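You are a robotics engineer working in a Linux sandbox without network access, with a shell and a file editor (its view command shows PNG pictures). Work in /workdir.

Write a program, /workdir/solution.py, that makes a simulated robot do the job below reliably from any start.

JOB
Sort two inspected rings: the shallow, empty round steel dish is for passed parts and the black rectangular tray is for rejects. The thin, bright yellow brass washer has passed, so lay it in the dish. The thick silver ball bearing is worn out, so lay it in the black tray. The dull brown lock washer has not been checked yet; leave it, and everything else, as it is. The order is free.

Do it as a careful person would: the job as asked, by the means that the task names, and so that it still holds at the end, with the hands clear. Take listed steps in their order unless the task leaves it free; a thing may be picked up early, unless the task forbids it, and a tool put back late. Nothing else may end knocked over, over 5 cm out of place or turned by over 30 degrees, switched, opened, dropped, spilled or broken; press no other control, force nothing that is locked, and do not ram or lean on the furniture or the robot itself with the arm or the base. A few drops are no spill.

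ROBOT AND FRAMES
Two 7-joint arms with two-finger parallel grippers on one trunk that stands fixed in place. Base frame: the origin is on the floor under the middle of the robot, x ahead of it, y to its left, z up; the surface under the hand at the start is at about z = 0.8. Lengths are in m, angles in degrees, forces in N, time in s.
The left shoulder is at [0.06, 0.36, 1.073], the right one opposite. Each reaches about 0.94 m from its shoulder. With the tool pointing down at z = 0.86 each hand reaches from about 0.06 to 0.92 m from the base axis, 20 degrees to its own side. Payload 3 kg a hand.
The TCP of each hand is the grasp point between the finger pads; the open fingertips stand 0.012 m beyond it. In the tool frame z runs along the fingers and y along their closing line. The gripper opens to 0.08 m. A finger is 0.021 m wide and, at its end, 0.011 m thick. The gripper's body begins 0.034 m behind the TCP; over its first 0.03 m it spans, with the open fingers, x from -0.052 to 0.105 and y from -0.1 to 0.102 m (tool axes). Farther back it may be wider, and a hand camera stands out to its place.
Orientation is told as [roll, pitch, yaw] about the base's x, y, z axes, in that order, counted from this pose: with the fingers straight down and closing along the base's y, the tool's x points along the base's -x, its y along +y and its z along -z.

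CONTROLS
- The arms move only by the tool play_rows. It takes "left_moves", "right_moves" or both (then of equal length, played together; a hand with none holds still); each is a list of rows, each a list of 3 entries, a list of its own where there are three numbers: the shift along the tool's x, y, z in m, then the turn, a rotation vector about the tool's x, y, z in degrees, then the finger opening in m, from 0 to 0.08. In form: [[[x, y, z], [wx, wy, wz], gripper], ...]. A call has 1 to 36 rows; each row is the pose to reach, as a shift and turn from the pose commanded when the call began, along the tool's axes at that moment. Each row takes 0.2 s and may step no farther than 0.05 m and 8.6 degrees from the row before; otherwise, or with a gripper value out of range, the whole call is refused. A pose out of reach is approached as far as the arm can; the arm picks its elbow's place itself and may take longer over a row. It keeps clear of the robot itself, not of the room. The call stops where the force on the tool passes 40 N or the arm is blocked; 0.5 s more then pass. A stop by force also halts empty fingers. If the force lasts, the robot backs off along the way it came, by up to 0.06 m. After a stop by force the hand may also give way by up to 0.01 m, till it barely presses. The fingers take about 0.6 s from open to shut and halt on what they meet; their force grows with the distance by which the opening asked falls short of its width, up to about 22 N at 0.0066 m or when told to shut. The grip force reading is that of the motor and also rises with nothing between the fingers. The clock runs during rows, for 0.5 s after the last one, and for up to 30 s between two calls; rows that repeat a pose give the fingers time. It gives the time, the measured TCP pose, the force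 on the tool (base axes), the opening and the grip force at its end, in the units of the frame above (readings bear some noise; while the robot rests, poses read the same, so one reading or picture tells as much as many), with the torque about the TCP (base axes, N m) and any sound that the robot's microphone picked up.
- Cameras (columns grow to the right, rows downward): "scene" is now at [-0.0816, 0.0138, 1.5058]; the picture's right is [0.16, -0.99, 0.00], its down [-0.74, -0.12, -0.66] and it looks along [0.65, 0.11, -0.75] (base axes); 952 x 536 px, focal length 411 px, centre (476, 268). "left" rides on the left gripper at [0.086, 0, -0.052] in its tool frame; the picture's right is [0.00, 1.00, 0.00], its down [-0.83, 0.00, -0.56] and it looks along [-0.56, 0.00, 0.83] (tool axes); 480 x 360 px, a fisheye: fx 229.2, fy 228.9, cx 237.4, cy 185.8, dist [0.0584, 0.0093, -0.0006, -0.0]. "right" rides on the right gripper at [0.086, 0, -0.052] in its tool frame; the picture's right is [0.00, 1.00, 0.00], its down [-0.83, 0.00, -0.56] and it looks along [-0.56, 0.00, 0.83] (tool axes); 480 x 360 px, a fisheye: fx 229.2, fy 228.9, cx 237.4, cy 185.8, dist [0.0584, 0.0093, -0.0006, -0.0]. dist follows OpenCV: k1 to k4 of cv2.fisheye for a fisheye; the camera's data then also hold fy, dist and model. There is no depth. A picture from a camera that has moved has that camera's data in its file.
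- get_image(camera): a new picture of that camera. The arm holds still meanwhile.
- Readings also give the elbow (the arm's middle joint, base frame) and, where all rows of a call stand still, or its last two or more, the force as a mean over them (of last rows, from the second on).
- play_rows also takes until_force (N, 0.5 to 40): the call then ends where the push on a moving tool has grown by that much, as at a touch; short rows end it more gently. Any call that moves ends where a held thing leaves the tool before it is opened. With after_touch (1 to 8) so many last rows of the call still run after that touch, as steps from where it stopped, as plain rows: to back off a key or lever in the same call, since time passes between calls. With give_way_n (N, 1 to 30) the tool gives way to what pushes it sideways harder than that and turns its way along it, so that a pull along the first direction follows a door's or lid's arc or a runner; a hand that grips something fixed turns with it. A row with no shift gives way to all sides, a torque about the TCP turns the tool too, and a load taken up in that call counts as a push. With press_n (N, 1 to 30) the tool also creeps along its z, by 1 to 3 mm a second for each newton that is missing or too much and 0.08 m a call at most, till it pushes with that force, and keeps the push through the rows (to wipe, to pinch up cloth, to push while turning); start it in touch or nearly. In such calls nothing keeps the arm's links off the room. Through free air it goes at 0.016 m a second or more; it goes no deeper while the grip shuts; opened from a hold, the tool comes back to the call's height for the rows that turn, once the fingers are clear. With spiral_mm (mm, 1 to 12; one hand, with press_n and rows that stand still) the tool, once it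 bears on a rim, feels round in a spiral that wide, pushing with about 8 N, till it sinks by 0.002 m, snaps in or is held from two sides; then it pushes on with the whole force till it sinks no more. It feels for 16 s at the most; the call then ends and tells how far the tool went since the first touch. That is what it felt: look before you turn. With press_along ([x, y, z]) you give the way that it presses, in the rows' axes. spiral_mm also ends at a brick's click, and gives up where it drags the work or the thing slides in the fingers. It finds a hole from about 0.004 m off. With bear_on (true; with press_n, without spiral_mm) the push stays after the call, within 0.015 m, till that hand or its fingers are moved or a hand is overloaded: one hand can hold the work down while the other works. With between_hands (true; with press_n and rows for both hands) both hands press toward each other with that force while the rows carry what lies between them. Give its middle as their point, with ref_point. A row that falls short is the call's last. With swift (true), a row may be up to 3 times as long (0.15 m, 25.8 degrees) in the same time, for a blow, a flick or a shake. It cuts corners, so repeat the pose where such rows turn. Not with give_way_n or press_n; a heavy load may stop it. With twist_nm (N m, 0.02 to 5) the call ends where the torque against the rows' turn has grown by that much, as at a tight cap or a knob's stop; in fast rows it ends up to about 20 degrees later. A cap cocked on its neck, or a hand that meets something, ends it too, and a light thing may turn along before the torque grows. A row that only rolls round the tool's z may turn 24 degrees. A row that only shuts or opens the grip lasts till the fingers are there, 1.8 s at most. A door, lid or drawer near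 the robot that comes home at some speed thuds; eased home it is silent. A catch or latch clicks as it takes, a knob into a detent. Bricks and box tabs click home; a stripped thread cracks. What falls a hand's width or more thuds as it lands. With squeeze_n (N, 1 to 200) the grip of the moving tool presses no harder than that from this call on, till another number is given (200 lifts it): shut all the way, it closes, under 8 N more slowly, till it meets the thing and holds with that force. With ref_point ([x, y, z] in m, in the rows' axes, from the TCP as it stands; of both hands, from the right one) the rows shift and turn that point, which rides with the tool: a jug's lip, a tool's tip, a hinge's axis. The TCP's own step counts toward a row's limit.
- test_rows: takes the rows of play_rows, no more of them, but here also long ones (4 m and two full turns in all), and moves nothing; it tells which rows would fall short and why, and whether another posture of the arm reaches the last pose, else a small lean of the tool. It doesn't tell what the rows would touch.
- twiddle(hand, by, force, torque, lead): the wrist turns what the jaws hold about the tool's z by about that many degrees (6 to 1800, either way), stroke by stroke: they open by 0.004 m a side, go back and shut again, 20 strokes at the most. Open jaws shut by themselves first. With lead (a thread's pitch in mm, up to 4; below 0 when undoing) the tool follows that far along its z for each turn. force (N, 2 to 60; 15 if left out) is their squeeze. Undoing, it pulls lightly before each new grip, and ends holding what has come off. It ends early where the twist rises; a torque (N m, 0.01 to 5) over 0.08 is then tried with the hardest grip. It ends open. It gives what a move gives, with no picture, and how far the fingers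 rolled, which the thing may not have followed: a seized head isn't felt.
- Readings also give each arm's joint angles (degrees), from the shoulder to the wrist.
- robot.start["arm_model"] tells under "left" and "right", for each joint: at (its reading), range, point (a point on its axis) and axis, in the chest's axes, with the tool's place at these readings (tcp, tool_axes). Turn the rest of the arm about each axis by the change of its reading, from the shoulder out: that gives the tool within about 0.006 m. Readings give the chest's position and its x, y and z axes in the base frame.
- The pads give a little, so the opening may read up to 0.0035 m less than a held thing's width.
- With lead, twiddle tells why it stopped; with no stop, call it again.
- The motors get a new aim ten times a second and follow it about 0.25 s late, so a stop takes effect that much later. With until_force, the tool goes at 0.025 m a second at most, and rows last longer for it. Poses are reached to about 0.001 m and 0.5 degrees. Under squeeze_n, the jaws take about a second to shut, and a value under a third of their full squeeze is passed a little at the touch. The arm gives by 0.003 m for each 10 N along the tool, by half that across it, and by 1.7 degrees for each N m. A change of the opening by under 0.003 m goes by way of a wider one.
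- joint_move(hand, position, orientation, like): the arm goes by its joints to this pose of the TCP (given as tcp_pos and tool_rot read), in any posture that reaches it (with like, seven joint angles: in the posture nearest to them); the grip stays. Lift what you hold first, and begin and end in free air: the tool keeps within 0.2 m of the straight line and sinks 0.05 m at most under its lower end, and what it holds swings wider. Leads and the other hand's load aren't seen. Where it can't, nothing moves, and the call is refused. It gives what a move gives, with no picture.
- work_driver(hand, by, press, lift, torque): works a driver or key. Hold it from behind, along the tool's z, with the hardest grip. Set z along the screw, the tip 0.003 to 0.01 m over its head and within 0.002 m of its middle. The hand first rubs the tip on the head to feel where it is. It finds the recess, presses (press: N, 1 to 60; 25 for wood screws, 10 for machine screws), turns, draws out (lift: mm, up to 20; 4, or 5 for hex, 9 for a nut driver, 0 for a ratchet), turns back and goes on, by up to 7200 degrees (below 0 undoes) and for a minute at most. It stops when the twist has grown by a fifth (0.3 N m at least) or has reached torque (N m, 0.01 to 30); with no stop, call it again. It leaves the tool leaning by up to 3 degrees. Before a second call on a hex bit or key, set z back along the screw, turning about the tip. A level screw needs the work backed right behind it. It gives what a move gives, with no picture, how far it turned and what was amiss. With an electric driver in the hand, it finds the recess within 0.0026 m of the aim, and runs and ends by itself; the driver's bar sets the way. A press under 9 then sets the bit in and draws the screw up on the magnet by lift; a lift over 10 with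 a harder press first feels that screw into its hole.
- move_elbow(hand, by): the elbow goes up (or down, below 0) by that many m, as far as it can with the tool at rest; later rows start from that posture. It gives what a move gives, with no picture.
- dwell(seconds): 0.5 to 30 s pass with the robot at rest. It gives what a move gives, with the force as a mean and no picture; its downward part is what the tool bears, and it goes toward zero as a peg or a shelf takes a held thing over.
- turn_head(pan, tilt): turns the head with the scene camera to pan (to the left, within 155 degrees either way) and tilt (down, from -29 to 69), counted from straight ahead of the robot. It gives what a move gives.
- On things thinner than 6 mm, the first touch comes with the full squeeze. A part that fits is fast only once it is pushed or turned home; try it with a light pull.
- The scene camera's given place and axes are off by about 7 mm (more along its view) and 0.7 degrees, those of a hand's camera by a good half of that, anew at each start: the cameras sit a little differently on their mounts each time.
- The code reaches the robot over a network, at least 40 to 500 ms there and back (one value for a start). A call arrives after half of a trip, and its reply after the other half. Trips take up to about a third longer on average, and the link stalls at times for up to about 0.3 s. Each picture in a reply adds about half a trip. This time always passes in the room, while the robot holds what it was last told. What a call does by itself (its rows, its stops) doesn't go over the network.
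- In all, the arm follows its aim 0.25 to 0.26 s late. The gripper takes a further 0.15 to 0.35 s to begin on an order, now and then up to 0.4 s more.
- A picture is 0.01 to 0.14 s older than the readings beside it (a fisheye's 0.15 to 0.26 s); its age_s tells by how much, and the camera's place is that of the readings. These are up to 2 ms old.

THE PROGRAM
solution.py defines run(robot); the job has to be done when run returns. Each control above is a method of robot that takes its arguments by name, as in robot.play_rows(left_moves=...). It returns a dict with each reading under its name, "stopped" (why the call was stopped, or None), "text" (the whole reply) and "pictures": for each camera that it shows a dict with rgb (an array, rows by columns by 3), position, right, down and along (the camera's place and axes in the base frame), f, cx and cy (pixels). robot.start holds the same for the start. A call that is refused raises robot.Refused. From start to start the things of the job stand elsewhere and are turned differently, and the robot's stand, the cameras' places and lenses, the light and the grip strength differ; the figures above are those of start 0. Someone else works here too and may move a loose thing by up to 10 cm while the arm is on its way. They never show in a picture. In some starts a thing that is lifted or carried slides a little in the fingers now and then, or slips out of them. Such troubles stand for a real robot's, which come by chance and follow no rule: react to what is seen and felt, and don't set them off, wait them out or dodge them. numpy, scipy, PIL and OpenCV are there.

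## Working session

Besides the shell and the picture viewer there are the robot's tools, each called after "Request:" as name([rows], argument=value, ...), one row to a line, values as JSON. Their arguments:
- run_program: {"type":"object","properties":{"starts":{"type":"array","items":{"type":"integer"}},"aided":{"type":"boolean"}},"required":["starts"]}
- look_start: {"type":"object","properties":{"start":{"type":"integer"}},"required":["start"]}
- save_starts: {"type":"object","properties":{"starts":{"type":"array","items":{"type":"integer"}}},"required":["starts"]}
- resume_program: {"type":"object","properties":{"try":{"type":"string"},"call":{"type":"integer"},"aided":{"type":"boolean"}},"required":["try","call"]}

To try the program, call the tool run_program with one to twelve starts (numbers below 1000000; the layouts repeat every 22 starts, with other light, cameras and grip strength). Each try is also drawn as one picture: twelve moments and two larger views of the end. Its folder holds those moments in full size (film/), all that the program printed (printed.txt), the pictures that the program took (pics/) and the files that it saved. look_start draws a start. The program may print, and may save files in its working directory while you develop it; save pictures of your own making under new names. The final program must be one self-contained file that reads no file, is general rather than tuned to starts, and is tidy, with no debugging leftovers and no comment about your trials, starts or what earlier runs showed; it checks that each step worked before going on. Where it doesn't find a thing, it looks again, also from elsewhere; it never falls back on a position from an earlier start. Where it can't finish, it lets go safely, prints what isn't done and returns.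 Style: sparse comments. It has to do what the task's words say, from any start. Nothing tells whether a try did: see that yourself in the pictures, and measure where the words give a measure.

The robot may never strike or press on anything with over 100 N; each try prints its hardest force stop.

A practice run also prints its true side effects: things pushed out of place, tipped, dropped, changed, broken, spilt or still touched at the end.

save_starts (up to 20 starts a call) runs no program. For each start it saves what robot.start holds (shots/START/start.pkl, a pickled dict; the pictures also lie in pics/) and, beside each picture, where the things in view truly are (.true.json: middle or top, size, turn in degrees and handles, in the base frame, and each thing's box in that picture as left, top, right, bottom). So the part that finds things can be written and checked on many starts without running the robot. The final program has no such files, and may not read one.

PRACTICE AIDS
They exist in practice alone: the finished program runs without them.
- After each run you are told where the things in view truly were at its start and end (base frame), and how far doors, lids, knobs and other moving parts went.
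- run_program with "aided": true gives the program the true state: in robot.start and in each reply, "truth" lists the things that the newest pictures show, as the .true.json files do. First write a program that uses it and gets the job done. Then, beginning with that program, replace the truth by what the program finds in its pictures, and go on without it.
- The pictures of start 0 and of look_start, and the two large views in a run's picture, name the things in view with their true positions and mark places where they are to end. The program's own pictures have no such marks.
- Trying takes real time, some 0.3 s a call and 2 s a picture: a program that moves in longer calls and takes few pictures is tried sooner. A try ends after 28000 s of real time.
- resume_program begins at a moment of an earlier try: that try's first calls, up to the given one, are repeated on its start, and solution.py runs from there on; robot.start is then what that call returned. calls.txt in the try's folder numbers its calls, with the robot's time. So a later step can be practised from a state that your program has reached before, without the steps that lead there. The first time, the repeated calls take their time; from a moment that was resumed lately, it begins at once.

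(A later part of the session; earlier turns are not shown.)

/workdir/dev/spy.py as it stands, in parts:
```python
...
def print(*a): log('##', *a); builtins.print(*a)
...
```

View /tmp/end.png

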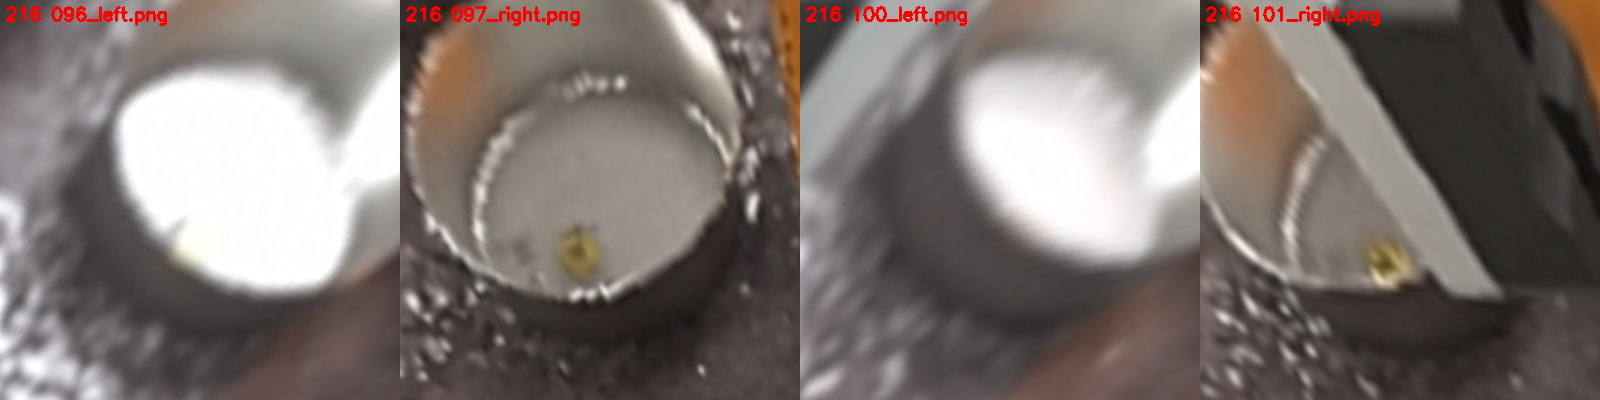

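Request:
run_program(starts=[222,223,224,225,226,227,228,229,230,231,1008,1009])

```text
start 222: the program ran to its end; ended at 163 s after 71 calls; force stops 0; side effects: none; picture: runs/014_start222/film.png
truly, at the start (base frame, m): brass washer middle [0.703, -0.044, 0.801], turned 87.0 degrees; soak dish top [0.832, -0.086, 0.804], turned 101.0 degrees; worn ball bearing middle [0.622, -0.058, 0.804], turned 132.0 degrees; drain tray top [0.69, 0.217, 0.804], turned -90.0 degrees; long flange bolt middle [0.578, 0.166, 0.808], turned 6.0 degrees; long flange bolt middle [0.641, 0.286, 0.808], turned -66.0 degrees; long flange bolt middle [0.659, 0.156, 0.808], turned -9.0 degrees; drain tray middle [0.69, 0.217, 0.825], turned -90.0 degrees; front sprocket middle [0.735, 0.174, 0.807], turned -88.0 degrees; long flange bolt middle [0.743, 0.228, 0.808], turned 41.0 degrees; cardboard scrap middle [0.668, -0.385, 0.802]; left carton flap middle [0.908, -0.387, 1.017], turned to -0.0 degrees (shut 0.0, open 190.0); worn ball bearing inner race middle [0.622, -0.058, 0.804], turned to 0.0 degrees (shut 0.0, open 360.0); lock washer middle [0.7, 0.0, 0.801], turned -90.0 degrees; rusty nut middle [0.819, 0.168, 0.81], turned -88.0 degrees; right carton flap middle [0.87, -0.536, 1.017], turned to -0.0 degrees (shut 0.0, open 190.0)
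truly, at the end (base frame, m): soak dish top [0.832, -0.086, 0.804], turned 101.0 degrees; worn ball bearing middle [0.584, 0.23, 0.808], turned 108.0 degrees; drain tray top [0.69, 0.217, 0.804], turned -90.0 degrees; shop rag middle [0.458, 0.558, 0.801]; bronze bush middle [0.49, 0.8, 0.837], slid to 0.0 (shut 0.0, open 0.012); sprocket hub middle [0.49, 0.8, 0.82], turned -90.0 degrees
truly, parts that move: left carton flap turns from 0 (shut) to 190 (open) degrees: -0 at the start, -0 to -0 on the way, -0 at the end; worn ball bearing inner race turns from 0 (shut) to 360 (open) degrees: 0 at the start, 0 to 0 on the way, 0 at the end; right carton flap turns from 0 (shut) to 190 (open) degrees: -0 at the start, -0 to -0 on the way, -0 at the end; bronze bush slides from 0 (shut) to 12 (open) mm: 0 at the start, 0 to 0 on the way, 0 at the end
Done: the brass washer lies in the steel dish and the ball bearing in the black tray.

start 223: the program ran to its end; ended at 614 s after 225 calls; force stops 0; side effects: none; picture: runs/014_start223/film.png
truly, at the start (base frame, m): soak dish top [0.884, -0.085, 0.804], turned -24.0 degrees; worn ball bearing middle [0.582, -0.168, 0.804], turned -49.0 degrees; drain tray top [0.74, 0.267, 0.804], turned -90.0 degrees; worn ball bearing inner race middle [0.582, -0.168, 0.804], turned to 0.0 degrees (shut 0.0, open 360.0); long flange bolt middle [0.628, 0.216, 0.808], turned 6.0 degrees; long flange bolt middle [0.709, 0.206, 0.808], turned -9.0 degrees; long flange bolt middle [0.691, 0.336, 0.808], turned -66.0 degrees; drain tray middle [0.74, 0.267, 0.825], turned -90.0 degrees; cardboard scrap middle [0.718, -0.335, 0.802]; front sprocket middle [0.785, 0.224, 0.807], turned -88.0 degrees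; lock washer middle [0.75, 0.05, 0.801], turned -90.0 degrees; long flange bolt middle [0.793, 0.278, 0.808], turned 41.0 degrees
truly, at the end (base frame, m): soak dish top [0.884, -0.085, 0.804], turned -24.0 degrees; worn ball bearing middle [0.584, -0.165, 0.816], turned -66.0 degrees; drain tray top [0.74, 0.267, 0.804], turned -90.0 degrees; shop rag middle [0.508, 0.608, 0.801]; bronze bush middle [0.54, 0.85, 0.837], slid to 0.0 (shut 0.0, open 0.012); sprocket hub middle [0.54, 0.85, 0.82], turned -90.0 degrees
truly, parts that move: worn ball bearing inner race turns from 0 (shut) to 360 (open) degrees: 0 at the start, 0 to 0 on the way, 0 at the end; left carton flap turns from 0 (shut) to 190 (open) degrees: -0 at the start, -0 to -0 on the way, -0 at the end; bronze bush slides from 0 (shut) to 12 (open) mm: 0 at the start, 0 to 0 on the way, 0 at the end; right carton flap turns from 0 (shut) to 190 (open) degrees: -0 at the start, -0 to -0 on the way, -0 at the end
Trying again: the brass washer is no longer seen under the hand.
Trying again: the ball bearing slipped out of the fingers.
Not done: the ball bearing is not in the black tray.

start 224: the program ran to its end; ended at 163 s after 71 calls; force stops 0; side effects: none; picture: runs/014_start224/film.png
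truly, at the start (base frame, m): brass washer middle [0.503, -0.138, 0.801], turned -54.0 degrees; soak dish top [0.668, -0.205, 0.804], turned 44.0 degrees; worn ball bearing middle [0.516, -0.064, 0.804], turned 171.0 degrees; drain tray top [0.74, 0.217, 0.804], turned -90.0 degrees; long flange bolt middle [0.628, 0.166, 0.808], turned 6.0 degrees; long flange bolt middle [0.709, 0.156, 0.808], turned -9.0 degrees; drain tray middle [0.74, 0.217, 0.825], turned -90.0 degrees; long flange bolt middle [0.691, 0.286, 0.808], turned -66.0 degrees; front sprocket middle [0.785, 0.174, 0.807], turned -88.0 degrees; long flange bolt middle [0.793, 0.228, 0.808], turned 41.0 degrees; rusty nut middle [0.869, 0.168, 0.81], turned -88.0 degrees; lock washer middle [0.75, 0.0, 0.801], turned -90.0 degrees; worn ball bearing inner race middle [0.516, -0.064, 0.804], turned to 0.0 degrees (shut 0.0, open 360.0); foil seal middle [0.822, 0.41, 0.801]; clean steel dish middle [0.668, -0.205, 0.818], turned 44.0 degrees; hose clip piece middle [0.878, 0.422, 0.801], turned -100.0 degrees
truly, at the end (base frame, m): brass washer middle [0.667, -0.204, 0.805], turned -80.0 degrees; soak dish top [0.668, -0.205, 0.804], turned 44.0 degrees; worn ball bearing middle [0.729, 0.211, 0.808], turned 160.0 degrees; drain tray top [0.74, 0.217, 0.804], turned -90.0 degrees; shop rag middle [0.508, 0.558, 0.801]; bronze bush middle [0.54, 0.8, 0.837], slid to 0.0 (shut 0.0, open 0.012); sprocket hub middle [0.54, 0.8, 0.82], turned -90.0 degrees
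truly, parts that move: worn ball bearing inner race turns from 0 (shut) to 360 (open) degrees: 0 at the start, -0.2 to 0 on the way, -0.2 at the end; left carton flap turns from 0 (shut) to 190 (open) degrees: -0 at the start, -0 to -0 on the way, -0 at the end; bronze bush slides from 0 (shut) to 12 (open) mm: 0 at the start, 0 to 0 on the way, 0 at the end; right carton flap turns from 0 (shut) to 190 (open) degrees: -0 at the start, -0 to -0 on the way, -0 at the end
Done: the brass washer lies in the steel dish and the ball bearing in the black tray.

start 225: the program ran to its end; ended at 161 s after 70 calls; force stops 0; side effects: none; picture: runs/014_start225/film.png
truly, at the start (base frame, m): brass washer middle [0.592, -0.335, 0.801], turned 62.0 degrees; soak dish top [0.777, -0.171, 0.804], turned 110.0 degrees; worn ball bearing middle [0.615, -0.227, 0.804], turned 28.0 degrees; drain tray top [0.618, 0.131, 0.804], turned 84.0 degrees; cardboard scrap middle [0.668, -0.435, 0.802]; long flange bolt middle [0.564, 0.126, 0.808], turned -145.0 degrees; worn ball bearing inner race middle [0.615, -0.227, 0.804], turned to 0.0 degrees (shut 0.0, open 360.0); drain tray middle [0.618, 0.131, 0.825], turned 84.0 degrees; long flange bolt middle [0.659, 0.058, 0.808], turned 108.0 degrees; front sprocket middle [0.577, 0.179, 0.807], turned 86.0 degrees; rusty nut middle [0.494, 0.194, 0.81], turned 86.0 degrees; long flange bolt middle [0.655, 0.189, 0.808], turned 165.0 degrees; long flange bolt middle [0.734, 0.17, 0.808], turned 180.0 degrees; lock washer middle [0.7, -0.05, 0.801], turned -90.0 degrees; left carton flap middle [0.908, -0.437, 1.017], turned to -0.0 degrees (shut 0.0, open 190.0); right carton flap middle [0.87,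 -0.586, 1.017], turned to -0.0 degrees (shut 0.0, open 190.0)
truly, at the end (base frame, m): brass washer middle [0.779, -0.169, 0.805], turned 164.0 degrees; soak dish top [0.777, -0.171, 0.804], turned 110.0 degrees; worn ball bearing middle [0.594, 0.073, 0.808], turned 69.0 degrees; drain tray top [0.618, 0.131, 0.804], turned 84.0 degrees; shop rag middle [0.458, 0.508, 0.801]; bronze bush middle [0.49, 0.75, 0.837], slid to 0.0 (shut 0.0, open 0.012); sprocket hub middle [0.49, 0.75, 0.82], turned -90.0 degrees
truly, parts that move: worn ball bearing inner race turns from 0 (shut) to 360 (open) degrees: 0 at the start, 0 to 0 on the way, 0 at the end; left carton flap turns from 0 (shut) to 190 (open) degrees: -0 at the start, -0 to -0 on the way, -0 at the end; right carton flap turns from 0 (shut) to 190 (open) degrees: -0 at the start, -0 to -0 on the way, -0 at the end; bronze bush slides from 0 (shut) to 12 (open) mm: 0 at the start, 0 to 0 on the way, 0 at the end
Done: the brass washer lies in the steel dish and the ball bearing in the black tray.

start 226: the program ran to its end; ended at 271 s after 111 calls; force stops 0; side effects: none; picture: runs/014_start226/film.png
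truly, at the start (base frame, m): brass washer middle [0.382, -0.142, 0.801], turned -125.0 degrees; soak dish top [0.788, -0.101, 0.804], turned -24.0 degrees; worn ball bearing middle [0.483, -0.096, 0.804], turned 137.0 degrees; drain tray top [0.69, 0.267, 0.804], turned -90.0 degrees; long flange bolt middle [0.578, 0.216, 0.808], turned 6.0 degrees; cardboard scrap middle [0.668, -0.335, 0.802]; worn ball bearing inner race middle [0.483, -0.096, 0.804], turned to 0.0 degrees (shut 0.0, open 360.0); long flange bolt middle [0.659, 0.206, 0.808], turned -9.0 degrees; drain tray middle [0.69, 0.267, 0.825], turned -90.0 degrees; long flange bolt middle [0.641, 0.336, 0.808], turned -66.0 degrees; front sprocket middle [0.735, 0.224, 0.807], turned -88.0 degrees; left carton flap middle [0.908, -0.337, 1.017], turned to -0.0 degrees (shut 0.0, open 190.0); lock washer middle [0.7, 0.05, 0.801], turned -90.0 degrees; long flange bolt middle [0.743, 0.278, 0.808], turned 41.0 degrees; clean steel dish middle [0.788, -0.101, 0.818], turned -24.0 degrees; right carton flap middle [0.87, -0.486, 1.017], turned to -0.0 degrees (shut 0.0, open 190.0)
truly, at the end (base frame, m): brass washer middle [0.783, -0.098, 0.805], turned -157.0 degrees; soak dish top [0.788, -0.101, 0.804], turned -24.0 degrees; worn ball bearing middle [0.705, 0.328, 0.808], turned 76.0 degrees; drain tray top [0.69, 0.267, 0.804], turned -90.0 degrees; shop rag middle [0.458, 0.608, 0.801]; bronze bush middle [0.49, 0.85, 0.837], slid to 0.0 (shut 0.0, open 0.012); sprocket hub middle [0.49, 0.85, 0.82], turned -90.0 degrees
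truly, parts that move: worn ball bearing inner race turns from 0 (shut) to 360 (open) degrees: 0 at the start, 0 to 0 on the way, 0 at the end; left carton flap turns from 0 (shut) to 190 (open) degrees: -0 at the start, -0 to -0 on the way, -0 at the end; right carton flap turns from 0 (shut) to 190 (open) degrees: -0 at the start, -0 to -0 on the way, -0 at the end; bronze bush slides from 0 (shut) to 12 (open) mm: 0 at the start, 0 to 0 on the way, 0 at the end
Trying again: the brass washer slipped out of the fingers.
Trying again: the brass washer slipped out of the fingers.
Trying again: the brass washer is no longer seen under the hand.
Done: the brass washer lies in the steel dish and the ball bearing in the black tray.

start 227: the program ran to its end; ended at 516 s after 190 calls; force stops 1, the hardest at 40 N; side effects: none; picture: runs/014_start227/film.png
truly, at the start (base frame, m): brass washer middle [0.38, -0.025, 0.801], turned 21.0 degrees; soak dish top [0.761, -0.15, 0.804], turned 139.0 degrees; worn ball bearing middle [0.734, 0.005, 0.804], turned 114.0 degrees; drain tray top [0.64, 0.217, 0.804], turned -90.0 degrees; drain tray middle [0.64, 0.217, 0.825], turned -90.0 degrees; long flange bolt middle [0.591, 0.286, 0.808], turned -66.0 degrees; long flange bolt middle [0.693, 0.228, 0.808], turned 41.0 degrees; long flange bolt middle [0.609, 0.156, 0.808], turned -9.0 degrees; long flange bolt middle [0.528, 0.166, 0.808], turned 6.0 degrees; front sprocket middle [0.685, 0.174, 0.807], turned -88.0 degrees; left carton flap middle [0.858, -0.387, 1.017], turned to -0.0 degrees (shut 0.0, open 190.0); rusty nut middle [0.769, 0.168, 0.81], turned -88.0 degrees; foil seal middle [0.722, 0.41, 0.801]; cardboard scrap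 middle [0.618, -0.385, 0.802]; right carton flap middle [0.82, -0.536, 1.017], turned to -0.0 degrees (shut 0.0, open 190.0); hose clip piece middle [0.778, 0.422, 0.801], turned -100.0 degrees
truly, at the end (base frame, m): brass washer middle [0.615, -0.097, 0.809], turned -5.0 degrees; soak dish top [0.761, -0.15, 0.804], turned 139.0 degrees; worn ball bearing middle [0.596, 0.203, 0.808], turned 74.0 degrees; drain tray top [0.64, 0.218, 0.804], turned -90.0 degrees; shop rag middle [0.408, 0.558, 0.801]; bronze bush middle [0.44, 0.8, 0.837], slid to 0.0 (shut 0.0, open 0.012); sprocket hub middle [0.44, 0.8, 0.82], turned -90.0 degrees
truly, parts that move: left carton flap turns from 0 (shut) to 190 (open) degrees: -0 at the start, -0 to -0 on the way, -0 at the end; right carton flap turns from 0 (shut) to 190 (open) degrees: -0 at the start, -0 to -0 on the way, -0 at the end; worn ball bearing inner race turns from 0 (shut) to 360 (open) degrees: 0 at the start, 0 to 0 on the way, 0 at the end; bronze bush slides from 0 (shut) to 12 (open) mm: 0 at the start, 0 to 0 on the way, 0 at the end
Trying again: the brass washer slipped out of the fingers.
Trying again: the brass washer slipped out of the fingers.
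Trying again: the fingers did not close on the brass washer.
Trying again: the ball bearing is no longer seen under the hand.
Not done: the brass washer is not in the steel dish.

start 228: the program ran to its end; ended at 292 s after 136 calls; force stops 0; side effects: none; picture: runs/014_start228/film.png
truly, at the start (base frame, m): brass washer middle [0.674, -0.194, 0.801], turned 63.0 degrees; soak dish top [0.837, -0.119, 0.804], turned -46.0 degrees; worn ball bearing middle [0.52, -0.176, 0.804], turned 48.0 degrees; drain tray top [0.655, 0.212, 0.804], turned 83.0 degrees; rusty nut middle [0.532, 0.276, 0.81], turned 85.0 degrees; long flange bolt middle [0.601, 0.208, 0.808], turned -146.0 degrees; front sprocket middle [0.615, 0.26, 0.807], turned 85.0 degrees; worn ball bearing inner race middle [0.52, -0.176, 0.804], turned to 0.0 degrees (shut 0.0, open 360.0); drain tray middle [0.655, 0.212, 0.825], turned 83.0 degrees; cardboard scrap middle [0.668, -0.385, 0.802]; long flange bolt middle [0.695, 0.138, 0.808], turned 107.0 degrees; long flange bolt middle [0.693, 0.27, 0.808], turned 164.0 degrees; left carton flap middle [0.908, -0.387, 1.017], turned to -0.0 degrees (shut 0.0, open 190.0); long flange bolt middle [0.772, 0.25, 0.808], turned 179.0 degrees; right carton flap middle [0.87, -0.536, 1.017], turned to -0.0 degrees (shut 0.0, open 190.0); lock washer middle [0.7, 0.0, 0.801], turned -90.0 degrees
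truly, at the end (base frame, m): brass washer middle [0.837, -0.119, 0.805], turned 70.0 degrees; soak dish top [0.836, -0.119, 0.804], turned -46.0 degrees; worn ball bearing middle [0.624, 0.155, 0.808], turned 52.0 degrees; drain tray top [0.655, 0.212, 0.804], turned 83.0 degrees; shop rag middle [0.458, 0.558, 0.801]; bronze bush middle [0.49, 0.8, 0.837], slid to 0.0 (shut 0.0, open 0.012); sprocket hub middle [0.49, 0.8, 0.82], turned -90.0 degrees
truly, parts that move: worn ball bearing inner race turns from 0 (shut) to 360 (open) degrees: 0 at the start, 0 to 0 on the way, 0 at the end; left carton flap turns from 0 (shut) to 190 (open) degrees: -0 at the start, -0 to -0 on the way, -0 at the end; right carton flap turns from 0 (shut) to 190 (open) degrees: -0 at the start, -0 to -0 on the way, -0 at the end; bronze bush slides from 0 (shut) to 12 (open) mm: 0 at the start, 0 to 0 on the way, 0 at the end
Trying again: the brass washer is no longer seen under the hand.
Trying again: the ball bearing slipped out of the fingers.
Trying again: the ball bearing slipped out of the fingers.
Trying again: the ball bearing slipped out of the fingers.
Trying again: the ball bearing slipped out of the fingers.
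Done: the brass washer lies in the steel dish and the ball bearing in the black tray.

start 229: the program ran to its end; ended at 169 s after 72 calls; force stops 0; side effects: none; picture: runs/014_start229/film.png
truly, at the start (base frame, m): brass washer middle [0.435, -0.089, 0.801], turned 174.0 degrees; soak dish top [0.864, -0.118, 0.804], turned -135.0 degrees; worn ball bearing middle [0.646, -0.102, 0.804], turned -86.0 degrees; drain tray top [0.74, 0.217, 0.804], turned -90.0 degrees; long flange bolt middle [0.628, 0.166, 0.808], turned 6.0 degrees; long flange bolt middle [0.709, 0.156, 0.808], turned -9.0 degrees; drain tray middle [0.74, 0.217, 0.825], turned -90.0 degrees; long flange bolt middle [0.691, 0.286, 0.808], turned -66.0 degrees; front sprocket middle [0.785, 0.174, 0.807], turned -88.0 degrees; long flange bolt middle [0.793, 0.228, 0.808], turned 41.0 degrees; lock washer middle [0.75, 0.0, 0.801], turned -90.0 degrees; worn ball bearing inner race middle [0.646, -0.102, 0.804], turned to 0.0 degrees (shut 0.0, open 360.0); rusty nut middle [0.869, 0.168, 0.81], turned -88.0 degrees; foil seal middle [0.822, 0.409, 0.801]; cardboard scrap middle [0.718, -0.385, 0.802]
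truly, at the end (base frame, m): soak dish top [0.863, -0.117, 0.804], turned -135.0 degrees; worn ball bearing middle [0.693, 0.205, 0.808], turned -106.0 degrees; drain tray top [0.74, 0.217, 0.804], turned -90.0 degrees; shop rag middle [0.508, 0.558, 0.801]; bronze bush middle [0.54, 0.8, 0.837], slid to 0.0 (shut 0.0, open 0.012); sprocket hub middle [0.54, 0.8, 0.82], turned -90.0 degrees
truly, parts that move: worn ball bearing inner race turns from 0 (shut) to 360 (open) degrees: 0 at the start, 0 to 0 on the way, 0 at the end; left carton flap turns from 0 (shut) to 190 (open) degrees: -0 at the start, -0 to -0 on the way, -0 at the end; bronze bush slides from 0 (shut) to 12 (open) mm: 0 at the start, 0 to 0 on the way, 0 at the end
Done: the brass washer lies in the steel dish and the ball bearing in the black tray.

start 230: the program ran to its end; ended at 169 s after 71 calls; force stops 0; side effects: none; picture: runs/014_start230/film.png
truly, at the start (base frame, m): brass washer middle [0.454, -0.078, 0.801], turned 30.0 degrees; soak dish top [0.765, -0.183, 0.804], turned -148.0 degrees; worn ball bearing middle [0.591, -0.063, 0.804], turned 159.0 degrees; drain tray top [0.74, 0.167, 0.804], turned -90.0 degrees; long flange bolt middle [0.628, 0.116, 0.808], turned 6.0 degrees; long flange bolt middle [0.691, 0.236, 0.808], turned -66.0 degrees; drain tray middle [0.74, 0.167, 0.825], turned -90.0 degrees; long flange bolt middle [0.709, 0.106, 0.808], turned -9.0 degrees; worn ball bearing inner race middle [0.591, -0.063, 0.804], turned to 0.0 degrees (shut 0.0, open 360.0); front sprocket middle [0.785, 0.124, 0.807], turned -88.0 degrees; long flange bolt middle [0.793, 0.178, 0.808], turned 41.0 degrees; rusty nut middle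 [0.869, 0.118, 0.81], turned -88.0 degrees; lock washer middle [0.75, -0.05, 0.801], turned -90.0 degrees; clean steel dish middle [0.765, -0.183, 0.818], turned -148.0 degrees; foil seal middle [0.822, 0.359, 0.801]; cardboard scrap middle [0.718, -0.435, 0.802]
truly, at the end (base frame, m): brass washer middle [0.764, -0.182, 0.805], turned 18.0 degrees; soak dish top [0.765, -0.183, 0.804], turned -148.0 degrees; worn ball bearing middle [0.635, 0.195, 0.808], turned -157.0 degrees; drain tray top [0.74, 0.167, 0.804], turned -90.0 degrees; shop rag middle [0.508, 0.508, 0.801]; bronze bush middle [0.54, 0.75, 0.837], slid to 0.0 (shut 0.0, open 0.012); sprocket hub middle [0.54, 0.75, 0.82], turned -90.0 degrees
truly, parts that move: worn ball bearing inner race turns from 0 (shut) to 360 (open) degrees: 0 at the start, 0 to 0 on the way, -0 at the end; bronze bush slides from 0 (shut) to 12 (open) mm: 0 at the start, 0 to 0 on the way, 0 at the end; left carton flap turns from 0 (shut) to 190 (open) degrees: -0 at the start, -0 to -0 on the way, -0 at the end
Done: the brass washer lies in the steel dish and the ball bearing in the black tray.

start 231: the program ran to its end; ended at 178 s after 72 calls; force stops 0; side effects: none; picture: runs/014_start231/film.png
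truly, at the start (base frame, m): brass washer middle [0.545, -0.341, 0.801], turned 94.0 degrees; soak dish top [0.851, -0.205, 0.804], turned 150.0 degrees; worn ball bearing middle [0.452, -0.076, 0.804], turned 140.0 degrees; drain tray top [0.653, 0.198, 0.804], turned -174.0 degrees; front sprocket middle [0.614, 0.149, 0.807], turned -172.0 degrees; long flange bolt middle [0.588, 0.223, 0.808], turned -94.0 degrees; rusty nut middle [0.616, 0.064, 0.81], turned -172.0 degrees; drain tray middle [0.653, 0.198, 0.825], turned -174.0 degrees; long flange bolt middle [0.668, 0.146, 0.808], turned -44.0 degrees; long flange bolt middle [0.591, 0.304, 0.808], turned -79.0 degrees; long flange bolt middle [0.717, 0.253, 0.808], turned -150.0 degrees; cardboard scrap middle [0.718, -0.435, 0.802]; worn ball bearing inner race middle [0.452, -0.076, 0.804], turned to 0.0 degrees (shut 0.0, open 360.0); lock washer middle [0.75, -0.05, 0.801], turned -90.0 degrees; right carton flap middle [0.92, -0.586, 1.017], turned to -0.0 degrees (shut 0.0, open 190.0); left carton flap middle [0.958, -0.437, 1.017], turned to -0.0 degrees (shut 0.0, open 190.0)
truly, at the end (base frame, m): brass washer middle [0.852, -0.205, 0.805], turned 100.0 degrees; soak dish top [0.851, -0.205, 0.804], turned 150.0 degrees; worn ball bearing middle [0.651, 0.21, 0.808], turned -167.0 degrees; drain tray top [0.653, 0.198, 0.804], turned -174.0 degrees; shop rag middle [0.508, 0.508, 0.801]; bronze bush middle [0.54, 0.75, 0.837], slid to 0.0 (shut 0.0, open 0.012); sprocket hub middle [0.54, 0.75, 0.82], turned -90.0 degrees
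truly, parts that move: worn ball bearing inner race turns from 0 (shut) to 360 (open) degrees: 0 at the start, 0 to 0 on the way, 0 at the end; right carton flap turns from 0 (shut) to 190 (open) degrees: -0 at the start, -0 to -0 on the way, -0 at the end; left carton flap turns from 0 (shut) to 190 (open) degrees: -0 at the start, -0 to -0 on the way, -0 at the end; bronze bush slides from 0 (shut) to 12 (open) mm: 0 at the start, 0 to 0 on the way, 0 at the end
Done: the brass washer lies in the steel dish and the ball bearing in the black tray.

start 1008: the program ran to its end; ended at 200 s after 89 calls; force stops 0; side effects: none; picture: runs/014_start1008/film.png
truly, at the start (base frame, m): brass washer middle [0.519, -0.141, 0.801], turned 58.0 degrees; soak dish top [0.813, -0.079, 0.804], turned 176.0 degrees; worn ball bearing middle [0.456, -0.034, 0.804], turned 1.0 degrees; drain tray top [0.592, 0.305, 0.804], turned -100.0 degrees; cardboard scrap middle [0.618, -0.285, 0.802]; long flange bolt middle [0.474, 0.273, 0.808], turned -4.0 degrees; worn ball bearing inner race middle [0.456, -0.034, 0.804], turned to 0.0 degrees (shut 0.0, open 360.0); long flange bolt middle [0.552, 0.249, 0.808], turned -19.0 degrees; drain tray middle [0.592, 0.305, 0.825], turned -100.0 degrees; front sprocket middle [0.63, 0.255, 0.807], turned -97.0 degrees; long flange bolt middle [0.556, 0.381, 0.808], turned -76.0 degrees; left carton flap middle [0.858, -0.287, 1.017], turned to -0.0 degrees (shut 0.0, open 190.0); long flange bolt middle [0.646, 0.306, 0.808], turned 31.0 degrees; lock washer middle [0.65, 0.1, 0.801], turned -90.0 degrees; rusty nut middle [0.712, 0.235, 0.81], turned -97.0 degrees; right carton flap middle [0.819, -0.437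, 1.017], turned to -0.0 degrees (shut 0.0, open 190.0)
truly, at the end (base frame, m): soak dish top [0.813, -0.079, 0.804], turned 176.0 degrees; worn ball bearing middle [0.563, 0.309, 0.808], turned -20.0 degrees; drain tray top [0.592, 0.305, 0.804], turned -100.0 degrees; shop rag middle [0.408, 0.658, 0.801]; bronze bush middle [0.44, 0.9, 0.837], slid to 0.0 (shut 0.0, open 0.012); sprocket hub middle [0.44, 0.9, 0.82], turned -90.0 degrees; long flange bolt middle [0.556, 0.381, 0.808], turned -76.0 degrees
truly, parts that move: worn ball bearing inner race turns from 0 (shut) to 360 (open) degrees: 0 at the start, 0 to 0 on the way, 0 at the end; left carton flap turns from 0 (shut) to 190 (open) degrees: -0 at the start, -0 to -0 on the way, -0 at the end; right carton flap turns from 0 (shut) to 190 (open) degrees: -0 at the start, -0 to -0 on the way, -0 at the end; bronze bush slides from 0 (shut) to 12 (open) mm: 0 at the start, 0 to 0 on the way, 0 at the end
Trying again: the brass washer is no longer seen under the hand.
Trying again: the brass washer is no longer seen under the hand.
Done: the brass washer lies in the steel dish and the ball bearing in the black tray.

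start 1009: the program ran to its end; ended at 199 s after 79 calls; force stops 1, the hardest at 40 N; side effects: none; picture: runs/014_start1009/film.png
truly, at the start (base frame, m): brass washer middle [0.442, -0.16, 0.801], turned -52.0 degrees; soak dish top [0.613, -0.276, 0.804], turned 136.0 degrees; worn ball bearing middle [0.41, 0.134, 0.804], turned 98.0 degrees; drain tray top [0.69, 0.167, 0.804], turned -90.0 degrees; long flange bolt middle [0.641, 0.236, 0.808], turned -66.0 degrees; drain tray middle [0.69, 0.167, 0.825], turned -90.0 degrees; long flange bolt middle [0.743, 0.178, 0.808], turned 41.0 degrees; long flange bolt middle [0.578, 0.116, 0.808], turned 6.0 degrees; long flange bolt middle [0.659, 0.106, 0.808], turned -9.0 degrees; front sprocket middle [0.735, 0.124, 0.807], turned -88.0 degrees; foil seal middle [0.772, 0.36, 0.801]; clean steel dish middle [0.613, -0.276, 0.818], turned 136.0 degrees; rusty nut middle [0.819, 0.118, 0.81], turned -88.0 degrees; hose clip piece middle [0.828, 0.372, 0.801], turned -100.0 degrees; worn ball bearing inner race middle [0.41, 0.134, 0.804], turned to 0.0 degrees (shut 0.0, open 360.0); left carton flap middle [0.908, -0.437, 1.017], turned to -0.0 degrees (shut 0.0, open 190.0)
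truly, at the end (base frame, m): brass washer middle [0.611, -0.276, 0.805], turned -47.0 degrees; soak dish top [0.613, -0.276, 0.804], turned 136.0 degrees; worn ball bearing middle [0.644, 0.154, 0.808], turned -170.0 degrees; drain tray top [0.69, 0.168, 0.804], turned -90.0 degrees; shop rag middle [0.458, 0.508, 0.801]; bronze bush middle [0.49, 0.75, 0.837], slid to 0.0 (shut 0.0, open 0.012); sprocket hub middle [0.49, 0.75, 0.82], turned -90.0 degrees
truly, parts that move: worn ball bearing inner race turns from 0 (shut) to 360 (open) degrees: 0 at the start, 0 to 0 on the way, 0 at the end; left carton flap turns from 0 (shut) to 190 (open) degrees: -0 at the start, -0 to -0 on the way, -0 at the end; bronze bush slides from 0 (shut) to 12 (open) mm: 0 at the start, 0 to 0 on the way, 0 at the end; right carton flap turns from 0 (shut) to 190 (open) degrees: -0 at the start, -0 to -0 on the way, -0 at the end
Trying again: the brass washer is no longer seen under the hand.
Done: the brass washer lies in the steel dish and the ball bearing in the black tray.
```

```bash
cd /workdir && for s in 223 227 1009; do echo == $s; ls runs/014_start$s/pics | grep png | tr '\n' ' '; echo; done; grep -n -i "stop\|force" runs/014_start1009/calls.txt runs/014_start227/calls.txt | head; ls runs/014_start1009; tail -25 runs/014_start1009/calls.txt | head -5
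```

```text
== 223
000_left.png 000_right.png 000_scene.png 003_left.png 004_right.png 007_left.png 008_right.png 012_scene.png 015_right.png 017_right.png 021_right.png 025_right.png 028_right.png 032_right.png 043_right.png 054_right.png 061_left.png 064_left.png 068_left.png 079_left.png 081_left.png 084_left.png 090_left.png 091_right.png 094_left.png 095_right.png 097_left.png 098_right.png 101_scene.png 104_left.png 106_left.png 108_left.png 111_left.png 115_right.png 119_left.png 120_right.png 123_left.png 124_right.png 126_left.png 127_right.png 130_scene.png 133_left.png 135_left.png 137_left.png 139_left.png 144_right.png 146_right.png 151_left.png 152_right.png 154_left.png 155_right.png 158_scene.png 161_right.png 165_right.png 170_right.png 173_right.png 175_right.png 180_left.png 182_left.png 187_right.png 190_right.png 194_right.png 199_left.png 200_right.png 202_left.png 203_right.png 205_left.png 206_right.png 210_scene.png 212_right.png 214_right.png 218_left.png 220_left.png 224_right.png 229_left.png 230_right.png 232_left.png 233_right.png 235_left.png 236_right.png 239_scene.png 242_right.png 244_right.png 249_left.png 251_left.png 256_left.png 257_right.png 260_left.png 261_right.png 264_scene.png 
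== 227
000_left.png 000_right.png 000_scene.png 003_left.png 005_right.png 007_left.png 008_right.png 013_scene.png 017_right.png 020_right.png 024_right.png 036_right.png 039_right.png 043_right.png 056_right.png 059_right.png 063_right.png 074_right.png 077_right.png 079_right.png 084_left.png 085_right.png 088_left.png 089_right.png 091_left.png 092_right.png 096_scene.png 099_right.png 101_right.png 103_right.png 106_right.png 109_left.png 112_left.png 116_left.png 117_right.png 120_left.png 121_right.png 123_left.png 124_right.png 127_scene.png 131_left.png 132_right.png 134_left.png 135_right.png 138_scene.png 141_right.png 143_right.png 146_right.png 150_right.png 152_right.png 156_right.png 165_right.png 174_right.png 176_right.png 178_right.png 183_left.png 185_left.png 191_left.png 192_right.png 194_left.png 195_right.png 197_left.png 198_right.png 201_scene.png 204_left.png 205_right.png 207_left.png 208_right.png 211_left.png 212_right.png 215_scene.png 218_left.png 219_right.png 222_left.png 223_right.png 226_scene.png 
== 1009
000_left.png 000_right.png 000_scene.png 003_left.png 005_right.png 007_left.png 008_right.png 012_scene.png 015_right.png 017_right.png 021_right.png 025_right.png 028_right.png 032_right.png 043_right.png 054_right.png 057_right.png 059_right.png 063_right.png 074_right.png 084_right.png 091_left.png 092_right.png 094_left.png 095_right.png 097_left.png 098_right.png 102_scene.png 
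calls.txt
film
film.png
pics
printed.txt
solution.py
55 144.1 s play_rows
56 144.5 s get_image
57 147.9 s play_rows
58 153.0 s play_rows
59 157.4 s play_rows
```

View /workdir/runs/014_start1009/film.png

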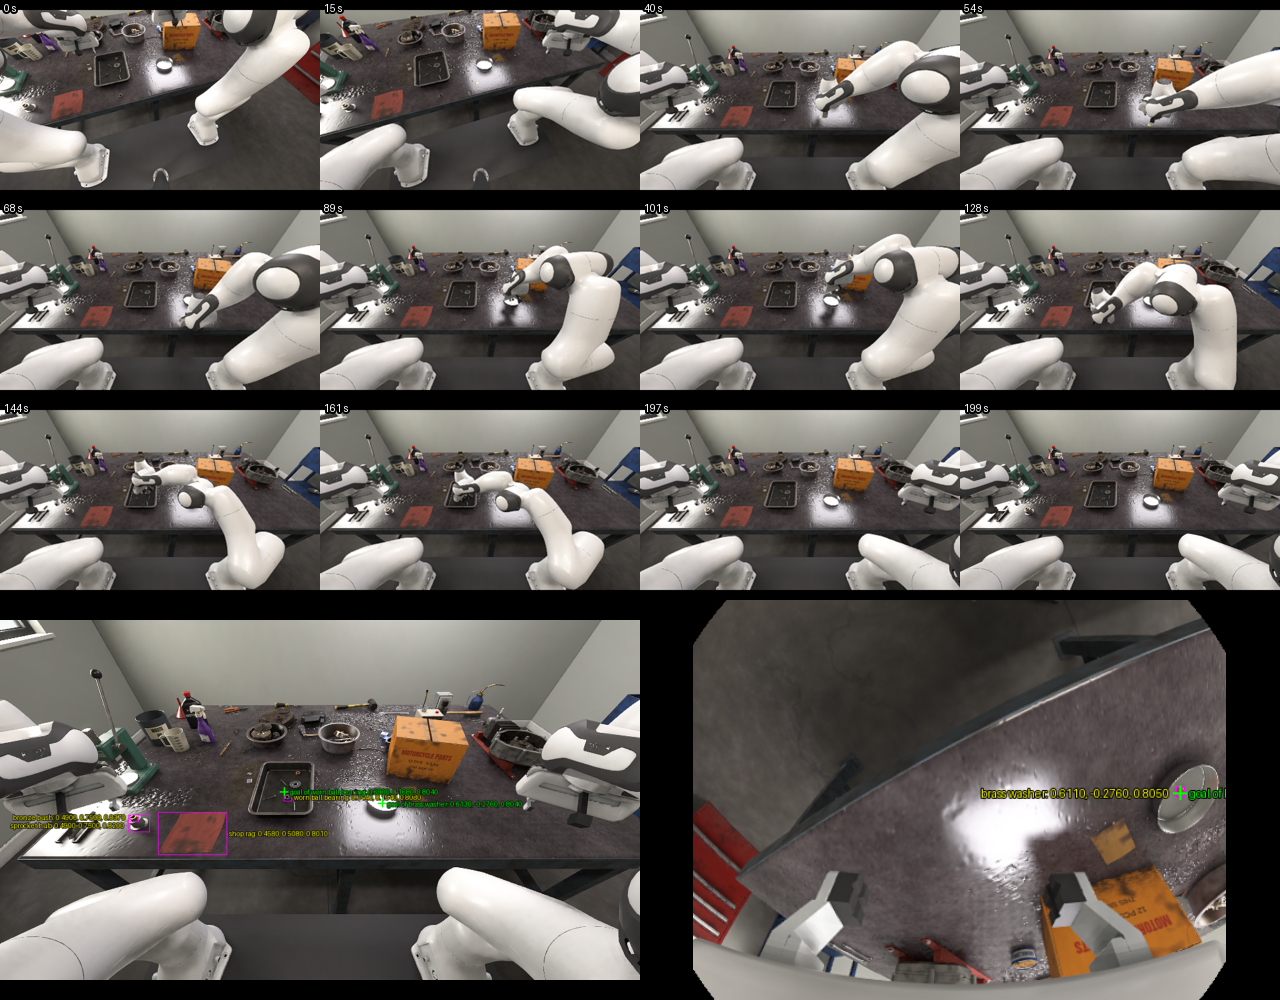

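```bash
cd /workdir && cp dev/main.py dev/main_v2.py && sed -i 's/(L\[.stopped.\] or ..)\[:95\])/L[h + "_force"], (L["stopped"] or "")[:95])/' dev/spy.py && grep -n '_force"\]' dev/spy.py && cat dev/main.py dev/spy.py > solution.py; sed -n 15,66p runs/014_start1009/calls.txt | awk '{printf "%s:%s:%s ", $1,$2,substr($4,1,4)}'; echo; sed -n 36,66p runs/014_start227/calls.txt | awk '{printf "%s:%s:%s ", $1,$2,substr($4,1,4)}'; echo;  sed -n 40,64p runs/014_start223/calls.txt | awk '{printf "%s:%s:%s ", $1,$2,substr($4,1,4)}'
```

```text
28:                        log('  %d t%.1f' % (s.n, L['clock']), h, len(kw[h + '_moves']), 'uf' if 'until_force' in kw else '', L[h + '_tcp_pos'], L[h + '_tool_rot'], 'w', L[h + '_width'], L[h + "_force"], (L["stopped"] or "")[:95])
15:39.5:play 16:42.8:play 17:43.1:get_ 18:46.2:play 19:49.4:play 20:49.8:get_ 21:53.9:play 22:54.2:get_ 23:58.2:play 24:61.4:play 25:61.7:get_ 26:63.9:play 27:66.0:play 28:68.0:play 29:72.1:play 30:74.3:play 31:77.0:play 32:81.2:play 33:81.5:get_ 34:83.8:play 35:88.8:play 36:93.4:play 37:95.4:play 38:97.4:play 39:100.6:play 40:102.6:play 41:103.0:get_ 42:109.9:play 43:110.2:get_ 44:115.4:play 45:115.7:get_ 46:120.3:play 47:123.6:play 48:123.9:get_ 49:126.1:play 50:128.1:play 51:130.2:play 52:134.7:play 53:136.6:play 54:139.3:play 55:144.1:play 56:144.5:get_ 57:147.9:play 58:153.0:play 59:157.4:play 60:159.5:play 61:161.3:play 62:164.3:play 63:166.8:play 64:167.1:get_ 65:174.9:play 66:177.5:play 
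36:94.3:play 37:96.2:play 38:98.9:play 39:103.7:play 40:106.1:play 41:108.3:play 42:108.8:get_ 43:112.9:play 44:113.4:get_ 45:116.8:play 46:120.1:play 47:120.6:get_ 48:123.0:play 49:125.2:play 50:127.4:play 51:131.8:play 52:133.3:play 53:135.9:play 54:139.2:play 55:142.5:play 56:142.9:get_ 57:147.3:play 58:147.8:get_ 59:153.8:play 60:154.2:get_ 61:160.5:play 62:162.7:play 63:168.0:play 64:168.4:get_ 65:169.1:get_ 66:172.4:play 
40:98.5:play 41:98.7:get_ 42:105.8:play 43:110.0:play 44:116.1:play 45:118.2:play 46:118.5:get_ 47:123.3:play 48:123.6:get_ 49:127.7:play 50:131.0:play 51:131.3:get_ 52:133.4:play 53:135.3:play 54:137.3:play 55:141.8:play 56:143.8:play 57:146.5:play 58:149.8:play 59:152.1:play 60:152.3:get_ 61:156.3:play 62:156.5:get_ 63:162.3:play 64:162.6:get_ 
```

Request:
run_program(starts=[1009,227,223], aided=true)

```text
start 1009: the program ran to its end; ended at 236 s after 94 calls; force stops 0; side effects: none; picture: runs/015_start1009/film.png
truly, at the start (base frame, m): brass washer middle [0.442, -0.16, 0.801], turned -52.0 degrees; soak dish top [0.613, -0.276, 0.804], turned 136.0 degrees; worn ball bearing middle [0.41, 0.134, 0.804], turned 98.0 degrees; drain tray top [0.69, 0.167, 0.804], turned -90.0 degrees; long flange bolt middle [0.641, 0.236, 0.808], turned -66.0 degrees; drain tray middle [0.69, 0.167, 0.825], turned -90.0 degrees; long flange bolt middle [0.743, 0.178, 0.808], turned 41.0 degrees; long flange bolt middle [0.578, 0.116, 0.808], turned 6.0 degrees; long flange bolt middle [0.659, 0.106, 0.808], turned -9.0 degrees; front sprocket middle [0.735, 0.124, 0.807], turned -88.0 degrees; foil seal middle [0.772, 0.36, 0.801]; clean steel dish middle [0.613, -0.276, 0.818], turned 136.0 degrees; rusty nut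 middle [0.819, 0.118, 0.81], turned -88.0 degrees; hose clip piece middle [0.828, 0.372, 0.801], turned -100.0 degrees; worn ball bearing inner race middle [0.41, 0.134, 0.804], turned to 0.0 degrees (shut 0.0, open 360.0); left carton flap middle [0.908, -0.437, 1.017], turned to -0.0 degrees (shut 0.0, open 190.0)
truly, at the end (base frame, m): brass washer middle [0.612, -0.275, 0.805], turned -83.0 degrees; soak dish top [0.613, -0.276, 0.804], turned 136.0 degrees; worn ball bearing middle [0.628, 0.169, 0.808], turned -175.0 degrees; drain tray top [0.69, 0.168, 0.804], turned -90.0 degrees; shop rag middle [0.458, 0.508, 0.801]; bronze bush middle [0.49, 0.75, 0.837], slid to 0.0 (shut 0.0, open 0.012); sprocket hub middle [0.49, 0.75, 0.82], turned -90.0 degrees
truly, parts that move: worn ball bearing inner race turns from 0 (shut) to 360 (open) degrees: 0 at the start, -0.9 to 0 on the way, -0.9 at the end; left carton flap turns from 0 (shut) to 190 (open) degrees: -0 at the start, -0 to -0 on the way, -0 at the end; bronze bush slides from 0 (shut) to 12 (open) mm: 0 at the start, 0 to 0 on the way, 0 at the end; right carton flap turns from 0 (shut) to 190 (open) degrees: -0 at the start, -0 to -0 on the way, -0 at the end
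Trying again: the brass washer is no longer seen under the hand.
Trying again: the brass washer slipped out of the fingers.
Done: the brass washer lies in the steel dish and the ball bearing in the black tray.

start 227: the program ran to its end; ended at 251 s after 96 calls; force stops 0; side effects: none; picture: runs/015_start227/film.png
truly, at the start (base frame, m): brass washer middle [0.38, -0.025, 0.801], turned 21.0 degrees; soak dish top [0.761, -0.15, 0.804], turned 139.0 degrees; worn ball bearing middle [0.734, 0.005, 0.804], turned 114.0 degrees; drain tray top [0.64, 0.217, 0.804], turned -90.0 degrees; drain tray middle [0.64, 0.217, 0.825], turned -90.0 degrees; long flange bolt middle [0.591, 0.286, 0.808], turned -66.0 degrees; long flange bolt middle [0.693, 0.228, 0.808], turned 41.0 degrees; long flange bolt middle [0.609, 0.156, 0.808], turned -9.0 degrees; long flange bolt middle [0.528, 0.166, 0.808], turned 6.0 degrees; front sprocket middle [0.685, 0.174, 0.807], turned -88.0 degrees; left carton flap middle [0.858, -0.387, 1.017], turned to -0.0 degrees (shut 0.0, open 190.0); rusty nut middle [0.769, 0.168, 0.81], turned -88.0 degrees; foil seal middle [0.722, 0.41, 0.801]; cardboard scrap middle [0.618, -0.385, 0.802]; right carton flap middle [0.82, -0.536, 1.017], turned to -0.0 degrees (shut 0.0, open 190.0); hose clip piece middle [0.778, 0.422, 0.801], turned -100.0 degrees
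truly, at the end (base frame, m): brass washer middle [0.761, -0.149, 0.805], turned 43.0 degrees; soak dish top [0.761, -0.15, 0.804], turned 139.0 degrees; worn ball bearing middle [0.596, 0.203, 0.808], turned 72.0 degrees; drain tray top [0.64, 0.217, 0.804], turned -90.0 degrees; shop rag middle [0.408, 0.558, 0.801]; bronze bush middle [0.44, 0.8, 0.837], slid to 0.0 (shut 0.0, open 0.012); sprocket hub middle [0.44, 0.8, 0.82], turned -90.0 degrees
truly, parts that move: left carton flap turns from 0 (shut) to 190 (open) degrees: -0 at the start, -0 to -0 on the way, -0 at the end; right carton flap turns from 0 (shut) to 190 (open) degrees: -0 at the start, -0 to -0 on the way, -0 at the end; worn ball bearing inner race turns from 0 (shut) to 360 (open) degrees: 0 at the start, 0 to 0 on the way, -0 at the end; bronze bush slides from 0 (shut) to 12 (open) mm: 0 at the start, 0 to 0 on the way, 0 at the end
Trying again: the brass washer is no longer seen under the hand.
Trying again: the brass washer slipped out of the fingers.
Done: the brass washer lies in the steel dish and the ball bearing in the black tray.

start 223: the program ran to its end; ended at 238 s after 95 calls; force stops 0; side effects: none; picture: runs/015_start223/film.png
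truly, at the start (base frame, m): soak dish top [0.884, -0.085, 0.804], turned -24.0 degrees; worn ball bearing middle [0.582, -0.168, 0.804], turned -49.0 degrees; drain tray top [0.74, 0.267, 0.804], turned -90.0 degrees; worn ball bearing inner race middle [0.582, -0.168, 0.804], turned to 0.0 degrees (shut 0.0, open 360.0); long flange bolt middle [0.628, 0.216, 0.808], turned 6.0 degrees; long flange bolt middle [0.709, 0.206, 0.808], turned -9.0 degrees; long flange bolt middle [0.691, 0.336, 0.808], turned -66.0 degrees; drain tray middle [0.74, 0.267, 0.825], turned -90.0 degrees; cardboard scrap middle [0.718, -0.335, 0.802]; front sprocket middle [0.785, 0.224, 0.807], turned -88.0 degrees; lock washer middle [0.75, 0.05, 0.801], turned -90.0 degrees; long flange bolt middle [0.793, 0.278, 0.808], turned 41.0 degrees
truly, at the end (base frame, m): soak dish top [0.884, -0.085, 0.804], turned -24.0 degrees; worn ball bearing middle [0.723, 0.256, 0.808], turned -35.0 degrees; drain tray top [0.74, 0.267, 0.804], turned -90.0 degrees; shop rag middle [0.508, 0.608, 0.801]; bronze bush middle [0.54, 0.85, 0.837], slid to 0.0 (shut 0.0, open 0.012); sprocket hub middle [0.54, 0.85, 0.82], turned -90.0 degrees
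truly, parts that move: worn ball bearing inner race turns from 0 (shut) to 360 (open) degrees: 0 at the start, 0 to 0 on the way, 0 at the end; left carton flap turns from 0 (shut) to 190 (open) degrees: -0 at the start, -0 to -0 on the way, -0 at the end; bronze bush slides from 0 (shut) to 12 (open) mm: 0 at the start, 0 to 0 on the way, 0 at the end
Trying again: the brass washer is no longer seen under the hand.
Trying again: the ball bearing slipped out of the fingers.
Done: the brass washer lies in the steel dish and the ball bearing in the black tray.
```

```bash
cd /workdir && cat > dev/probe.py <<'E'
def run(robot):
    s = robot.start
    print(s.get('stopped'))
    for h in ('left','right'):
        print(h, s[h+'_tcp_pos'], s[h+'_tool_rot'], s[h+'_force'], s[h+'_ft_torque'], s[h+'_width'], s[h+'_gripper_force'])
    for t in s.get('truth', []):
        if 'brass' in t['name'] or t['name']=='worn ball bearing': print(t['name'], t.get('centre'), t.get('tilt'))
E
cp dev/probe.py solution.py
```

```text
(no output)
```

Request:
resume_program(try="014_start227", call=51, aided=true)

```text
start 227: the program ran to its end; ended at 128 s after 0 calls; force stops 0; side effects: none; picture: runs/016_start227/film.png
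truly, at the start (base frame, m): brass washer middle [0.38, -0.025, 0.801], turned 21.0 degrees; soak dish top [0.761, -0.15, 0.804], turned 139.0 degrees; worn ball bearing middle [0.734, 0.005, 0.804], turned 114.0 degrees; drain tray top [0.64, 0.217, 0.804], turned -90.0 degrees; drain tray middle [0.64, 0.217, 0.825], turned -90.0 degrees; long flange bolt middle [0.591, 0.286, 0.808], turned -66.0 degrees; long flange bolt middle [0.693, 0.228, 0.808], turned 41.0 degrees; long flange bolt middle [0.609, 0.156, 0.808], turned -9.0 degrees; long flange bolt middle [0.528, 0.166, 0.808], turned 6.0 degrees; front sprocket middle [0.685, 0.174, 0.807], turned -88.0 degrees; left carton flap middle [0.858, -0.387, 1.017], turned to -0.0 degrees (shut 0.0, open 190.0); rusty nut middle [0.769, 0.168, 0.81], turned -88.0 degrees; foil seal middle [0.722, 0.41, 0.801]; cardboard scrap middle [0.618, -0.385, 0.802]; right carton flap middle [0.82, -0.536, 1.017], turned to -0.0 degrees (shut 0.0, open 190.0); hose clip piece middle [0.778, 0.422, 0.801], turned -100.0 degrees
truly, at the end (base frame, m): brass washer middle [0.618, -0.096, 0.801], turned -2.0 degrees; soak dish top [0.761, -0.15, 0.804], turned 139.0 degrees; worn ball bearing middle [0.734, 0.005, 0.804], turned 114.0 degrees; drain tray top [0.64, 0.217, 0.804], turned -90.0 degrees; lock washer middle [0.65, 0.0, 0.801], turned -90.0 degrees; clean steel dish middle [0.761, -0.15, 0.818], turned 139.0 degrees; worn ball bearing inner race middle [0.734, 0.005, 0.804], turned to 0.0 degrees (shut 0.0, open 360.0); long flange bolt middle [0.609, 0.156, 0.808], turned -9.0 degrees; long flange bolt middle [0.528, 0.166, 0.808], turned 6.0 degrees; front sprocket middle [0.685, 0.174, 0.807], turned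 -88.0 degrees; cardboard scrap middle [0.618, -0.385, 0.802]; rusty nut middle [0.769, 0.168, 0.81], turned -88.0 degrees; shop rag middle [0.408, 0.558, 0.801]; drain tray middle [0.64, 0.217, 0.825], turned -90.0 degrees; long flange bolt middle [0.693, 0.228, 0.808], turned 41.0 degrees; bronze bush middle [0.44, 0.8, 0.837], slid to 0.0 (shut 0.0, open 0.012)
truly, parts that move: left carton flap turns from 0 (shut) to 190 (open) degrees: -0 at the start, -0 to -0 on the way, -0 at the end; right carton flap turns from 0 (shut) to 190 (open) degrees: -0 at the start, -0 to -0 on the way, -0 at the end; worn ball bearing inner race turns from 0 (shut) to 360 (open) degrees: 0 at the start, 0 to 0 on the way, 0 at the end; bronze bush slides from 0 (shut) to 12 (open) mm: 0 at the start, 0 to 0 on the way, 0 at the end
stopped in row 15 (right hand): the force on the tool changed by as much as was asked; the commanded pose now lies on the row's line, as far along as the tool got
left [0.3003, 0.601, 1.0904] [0.1, 0.0, 29.9] [-0.3, -0.4, 0.1] [0.03, -0.01, -0.03] 0.0798 0.1
right [0.6152, -0.0955, 0.8122] [0.3, 0.2, -4.3] [0.0, -0.1, 0.1] [0.0, -0.03, -0.02] 0.0348 0.1
brass washer [0.618, -0.096, 0.801] 0
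worn ball bearing [0.734, 0.005, 0.804] 0
```

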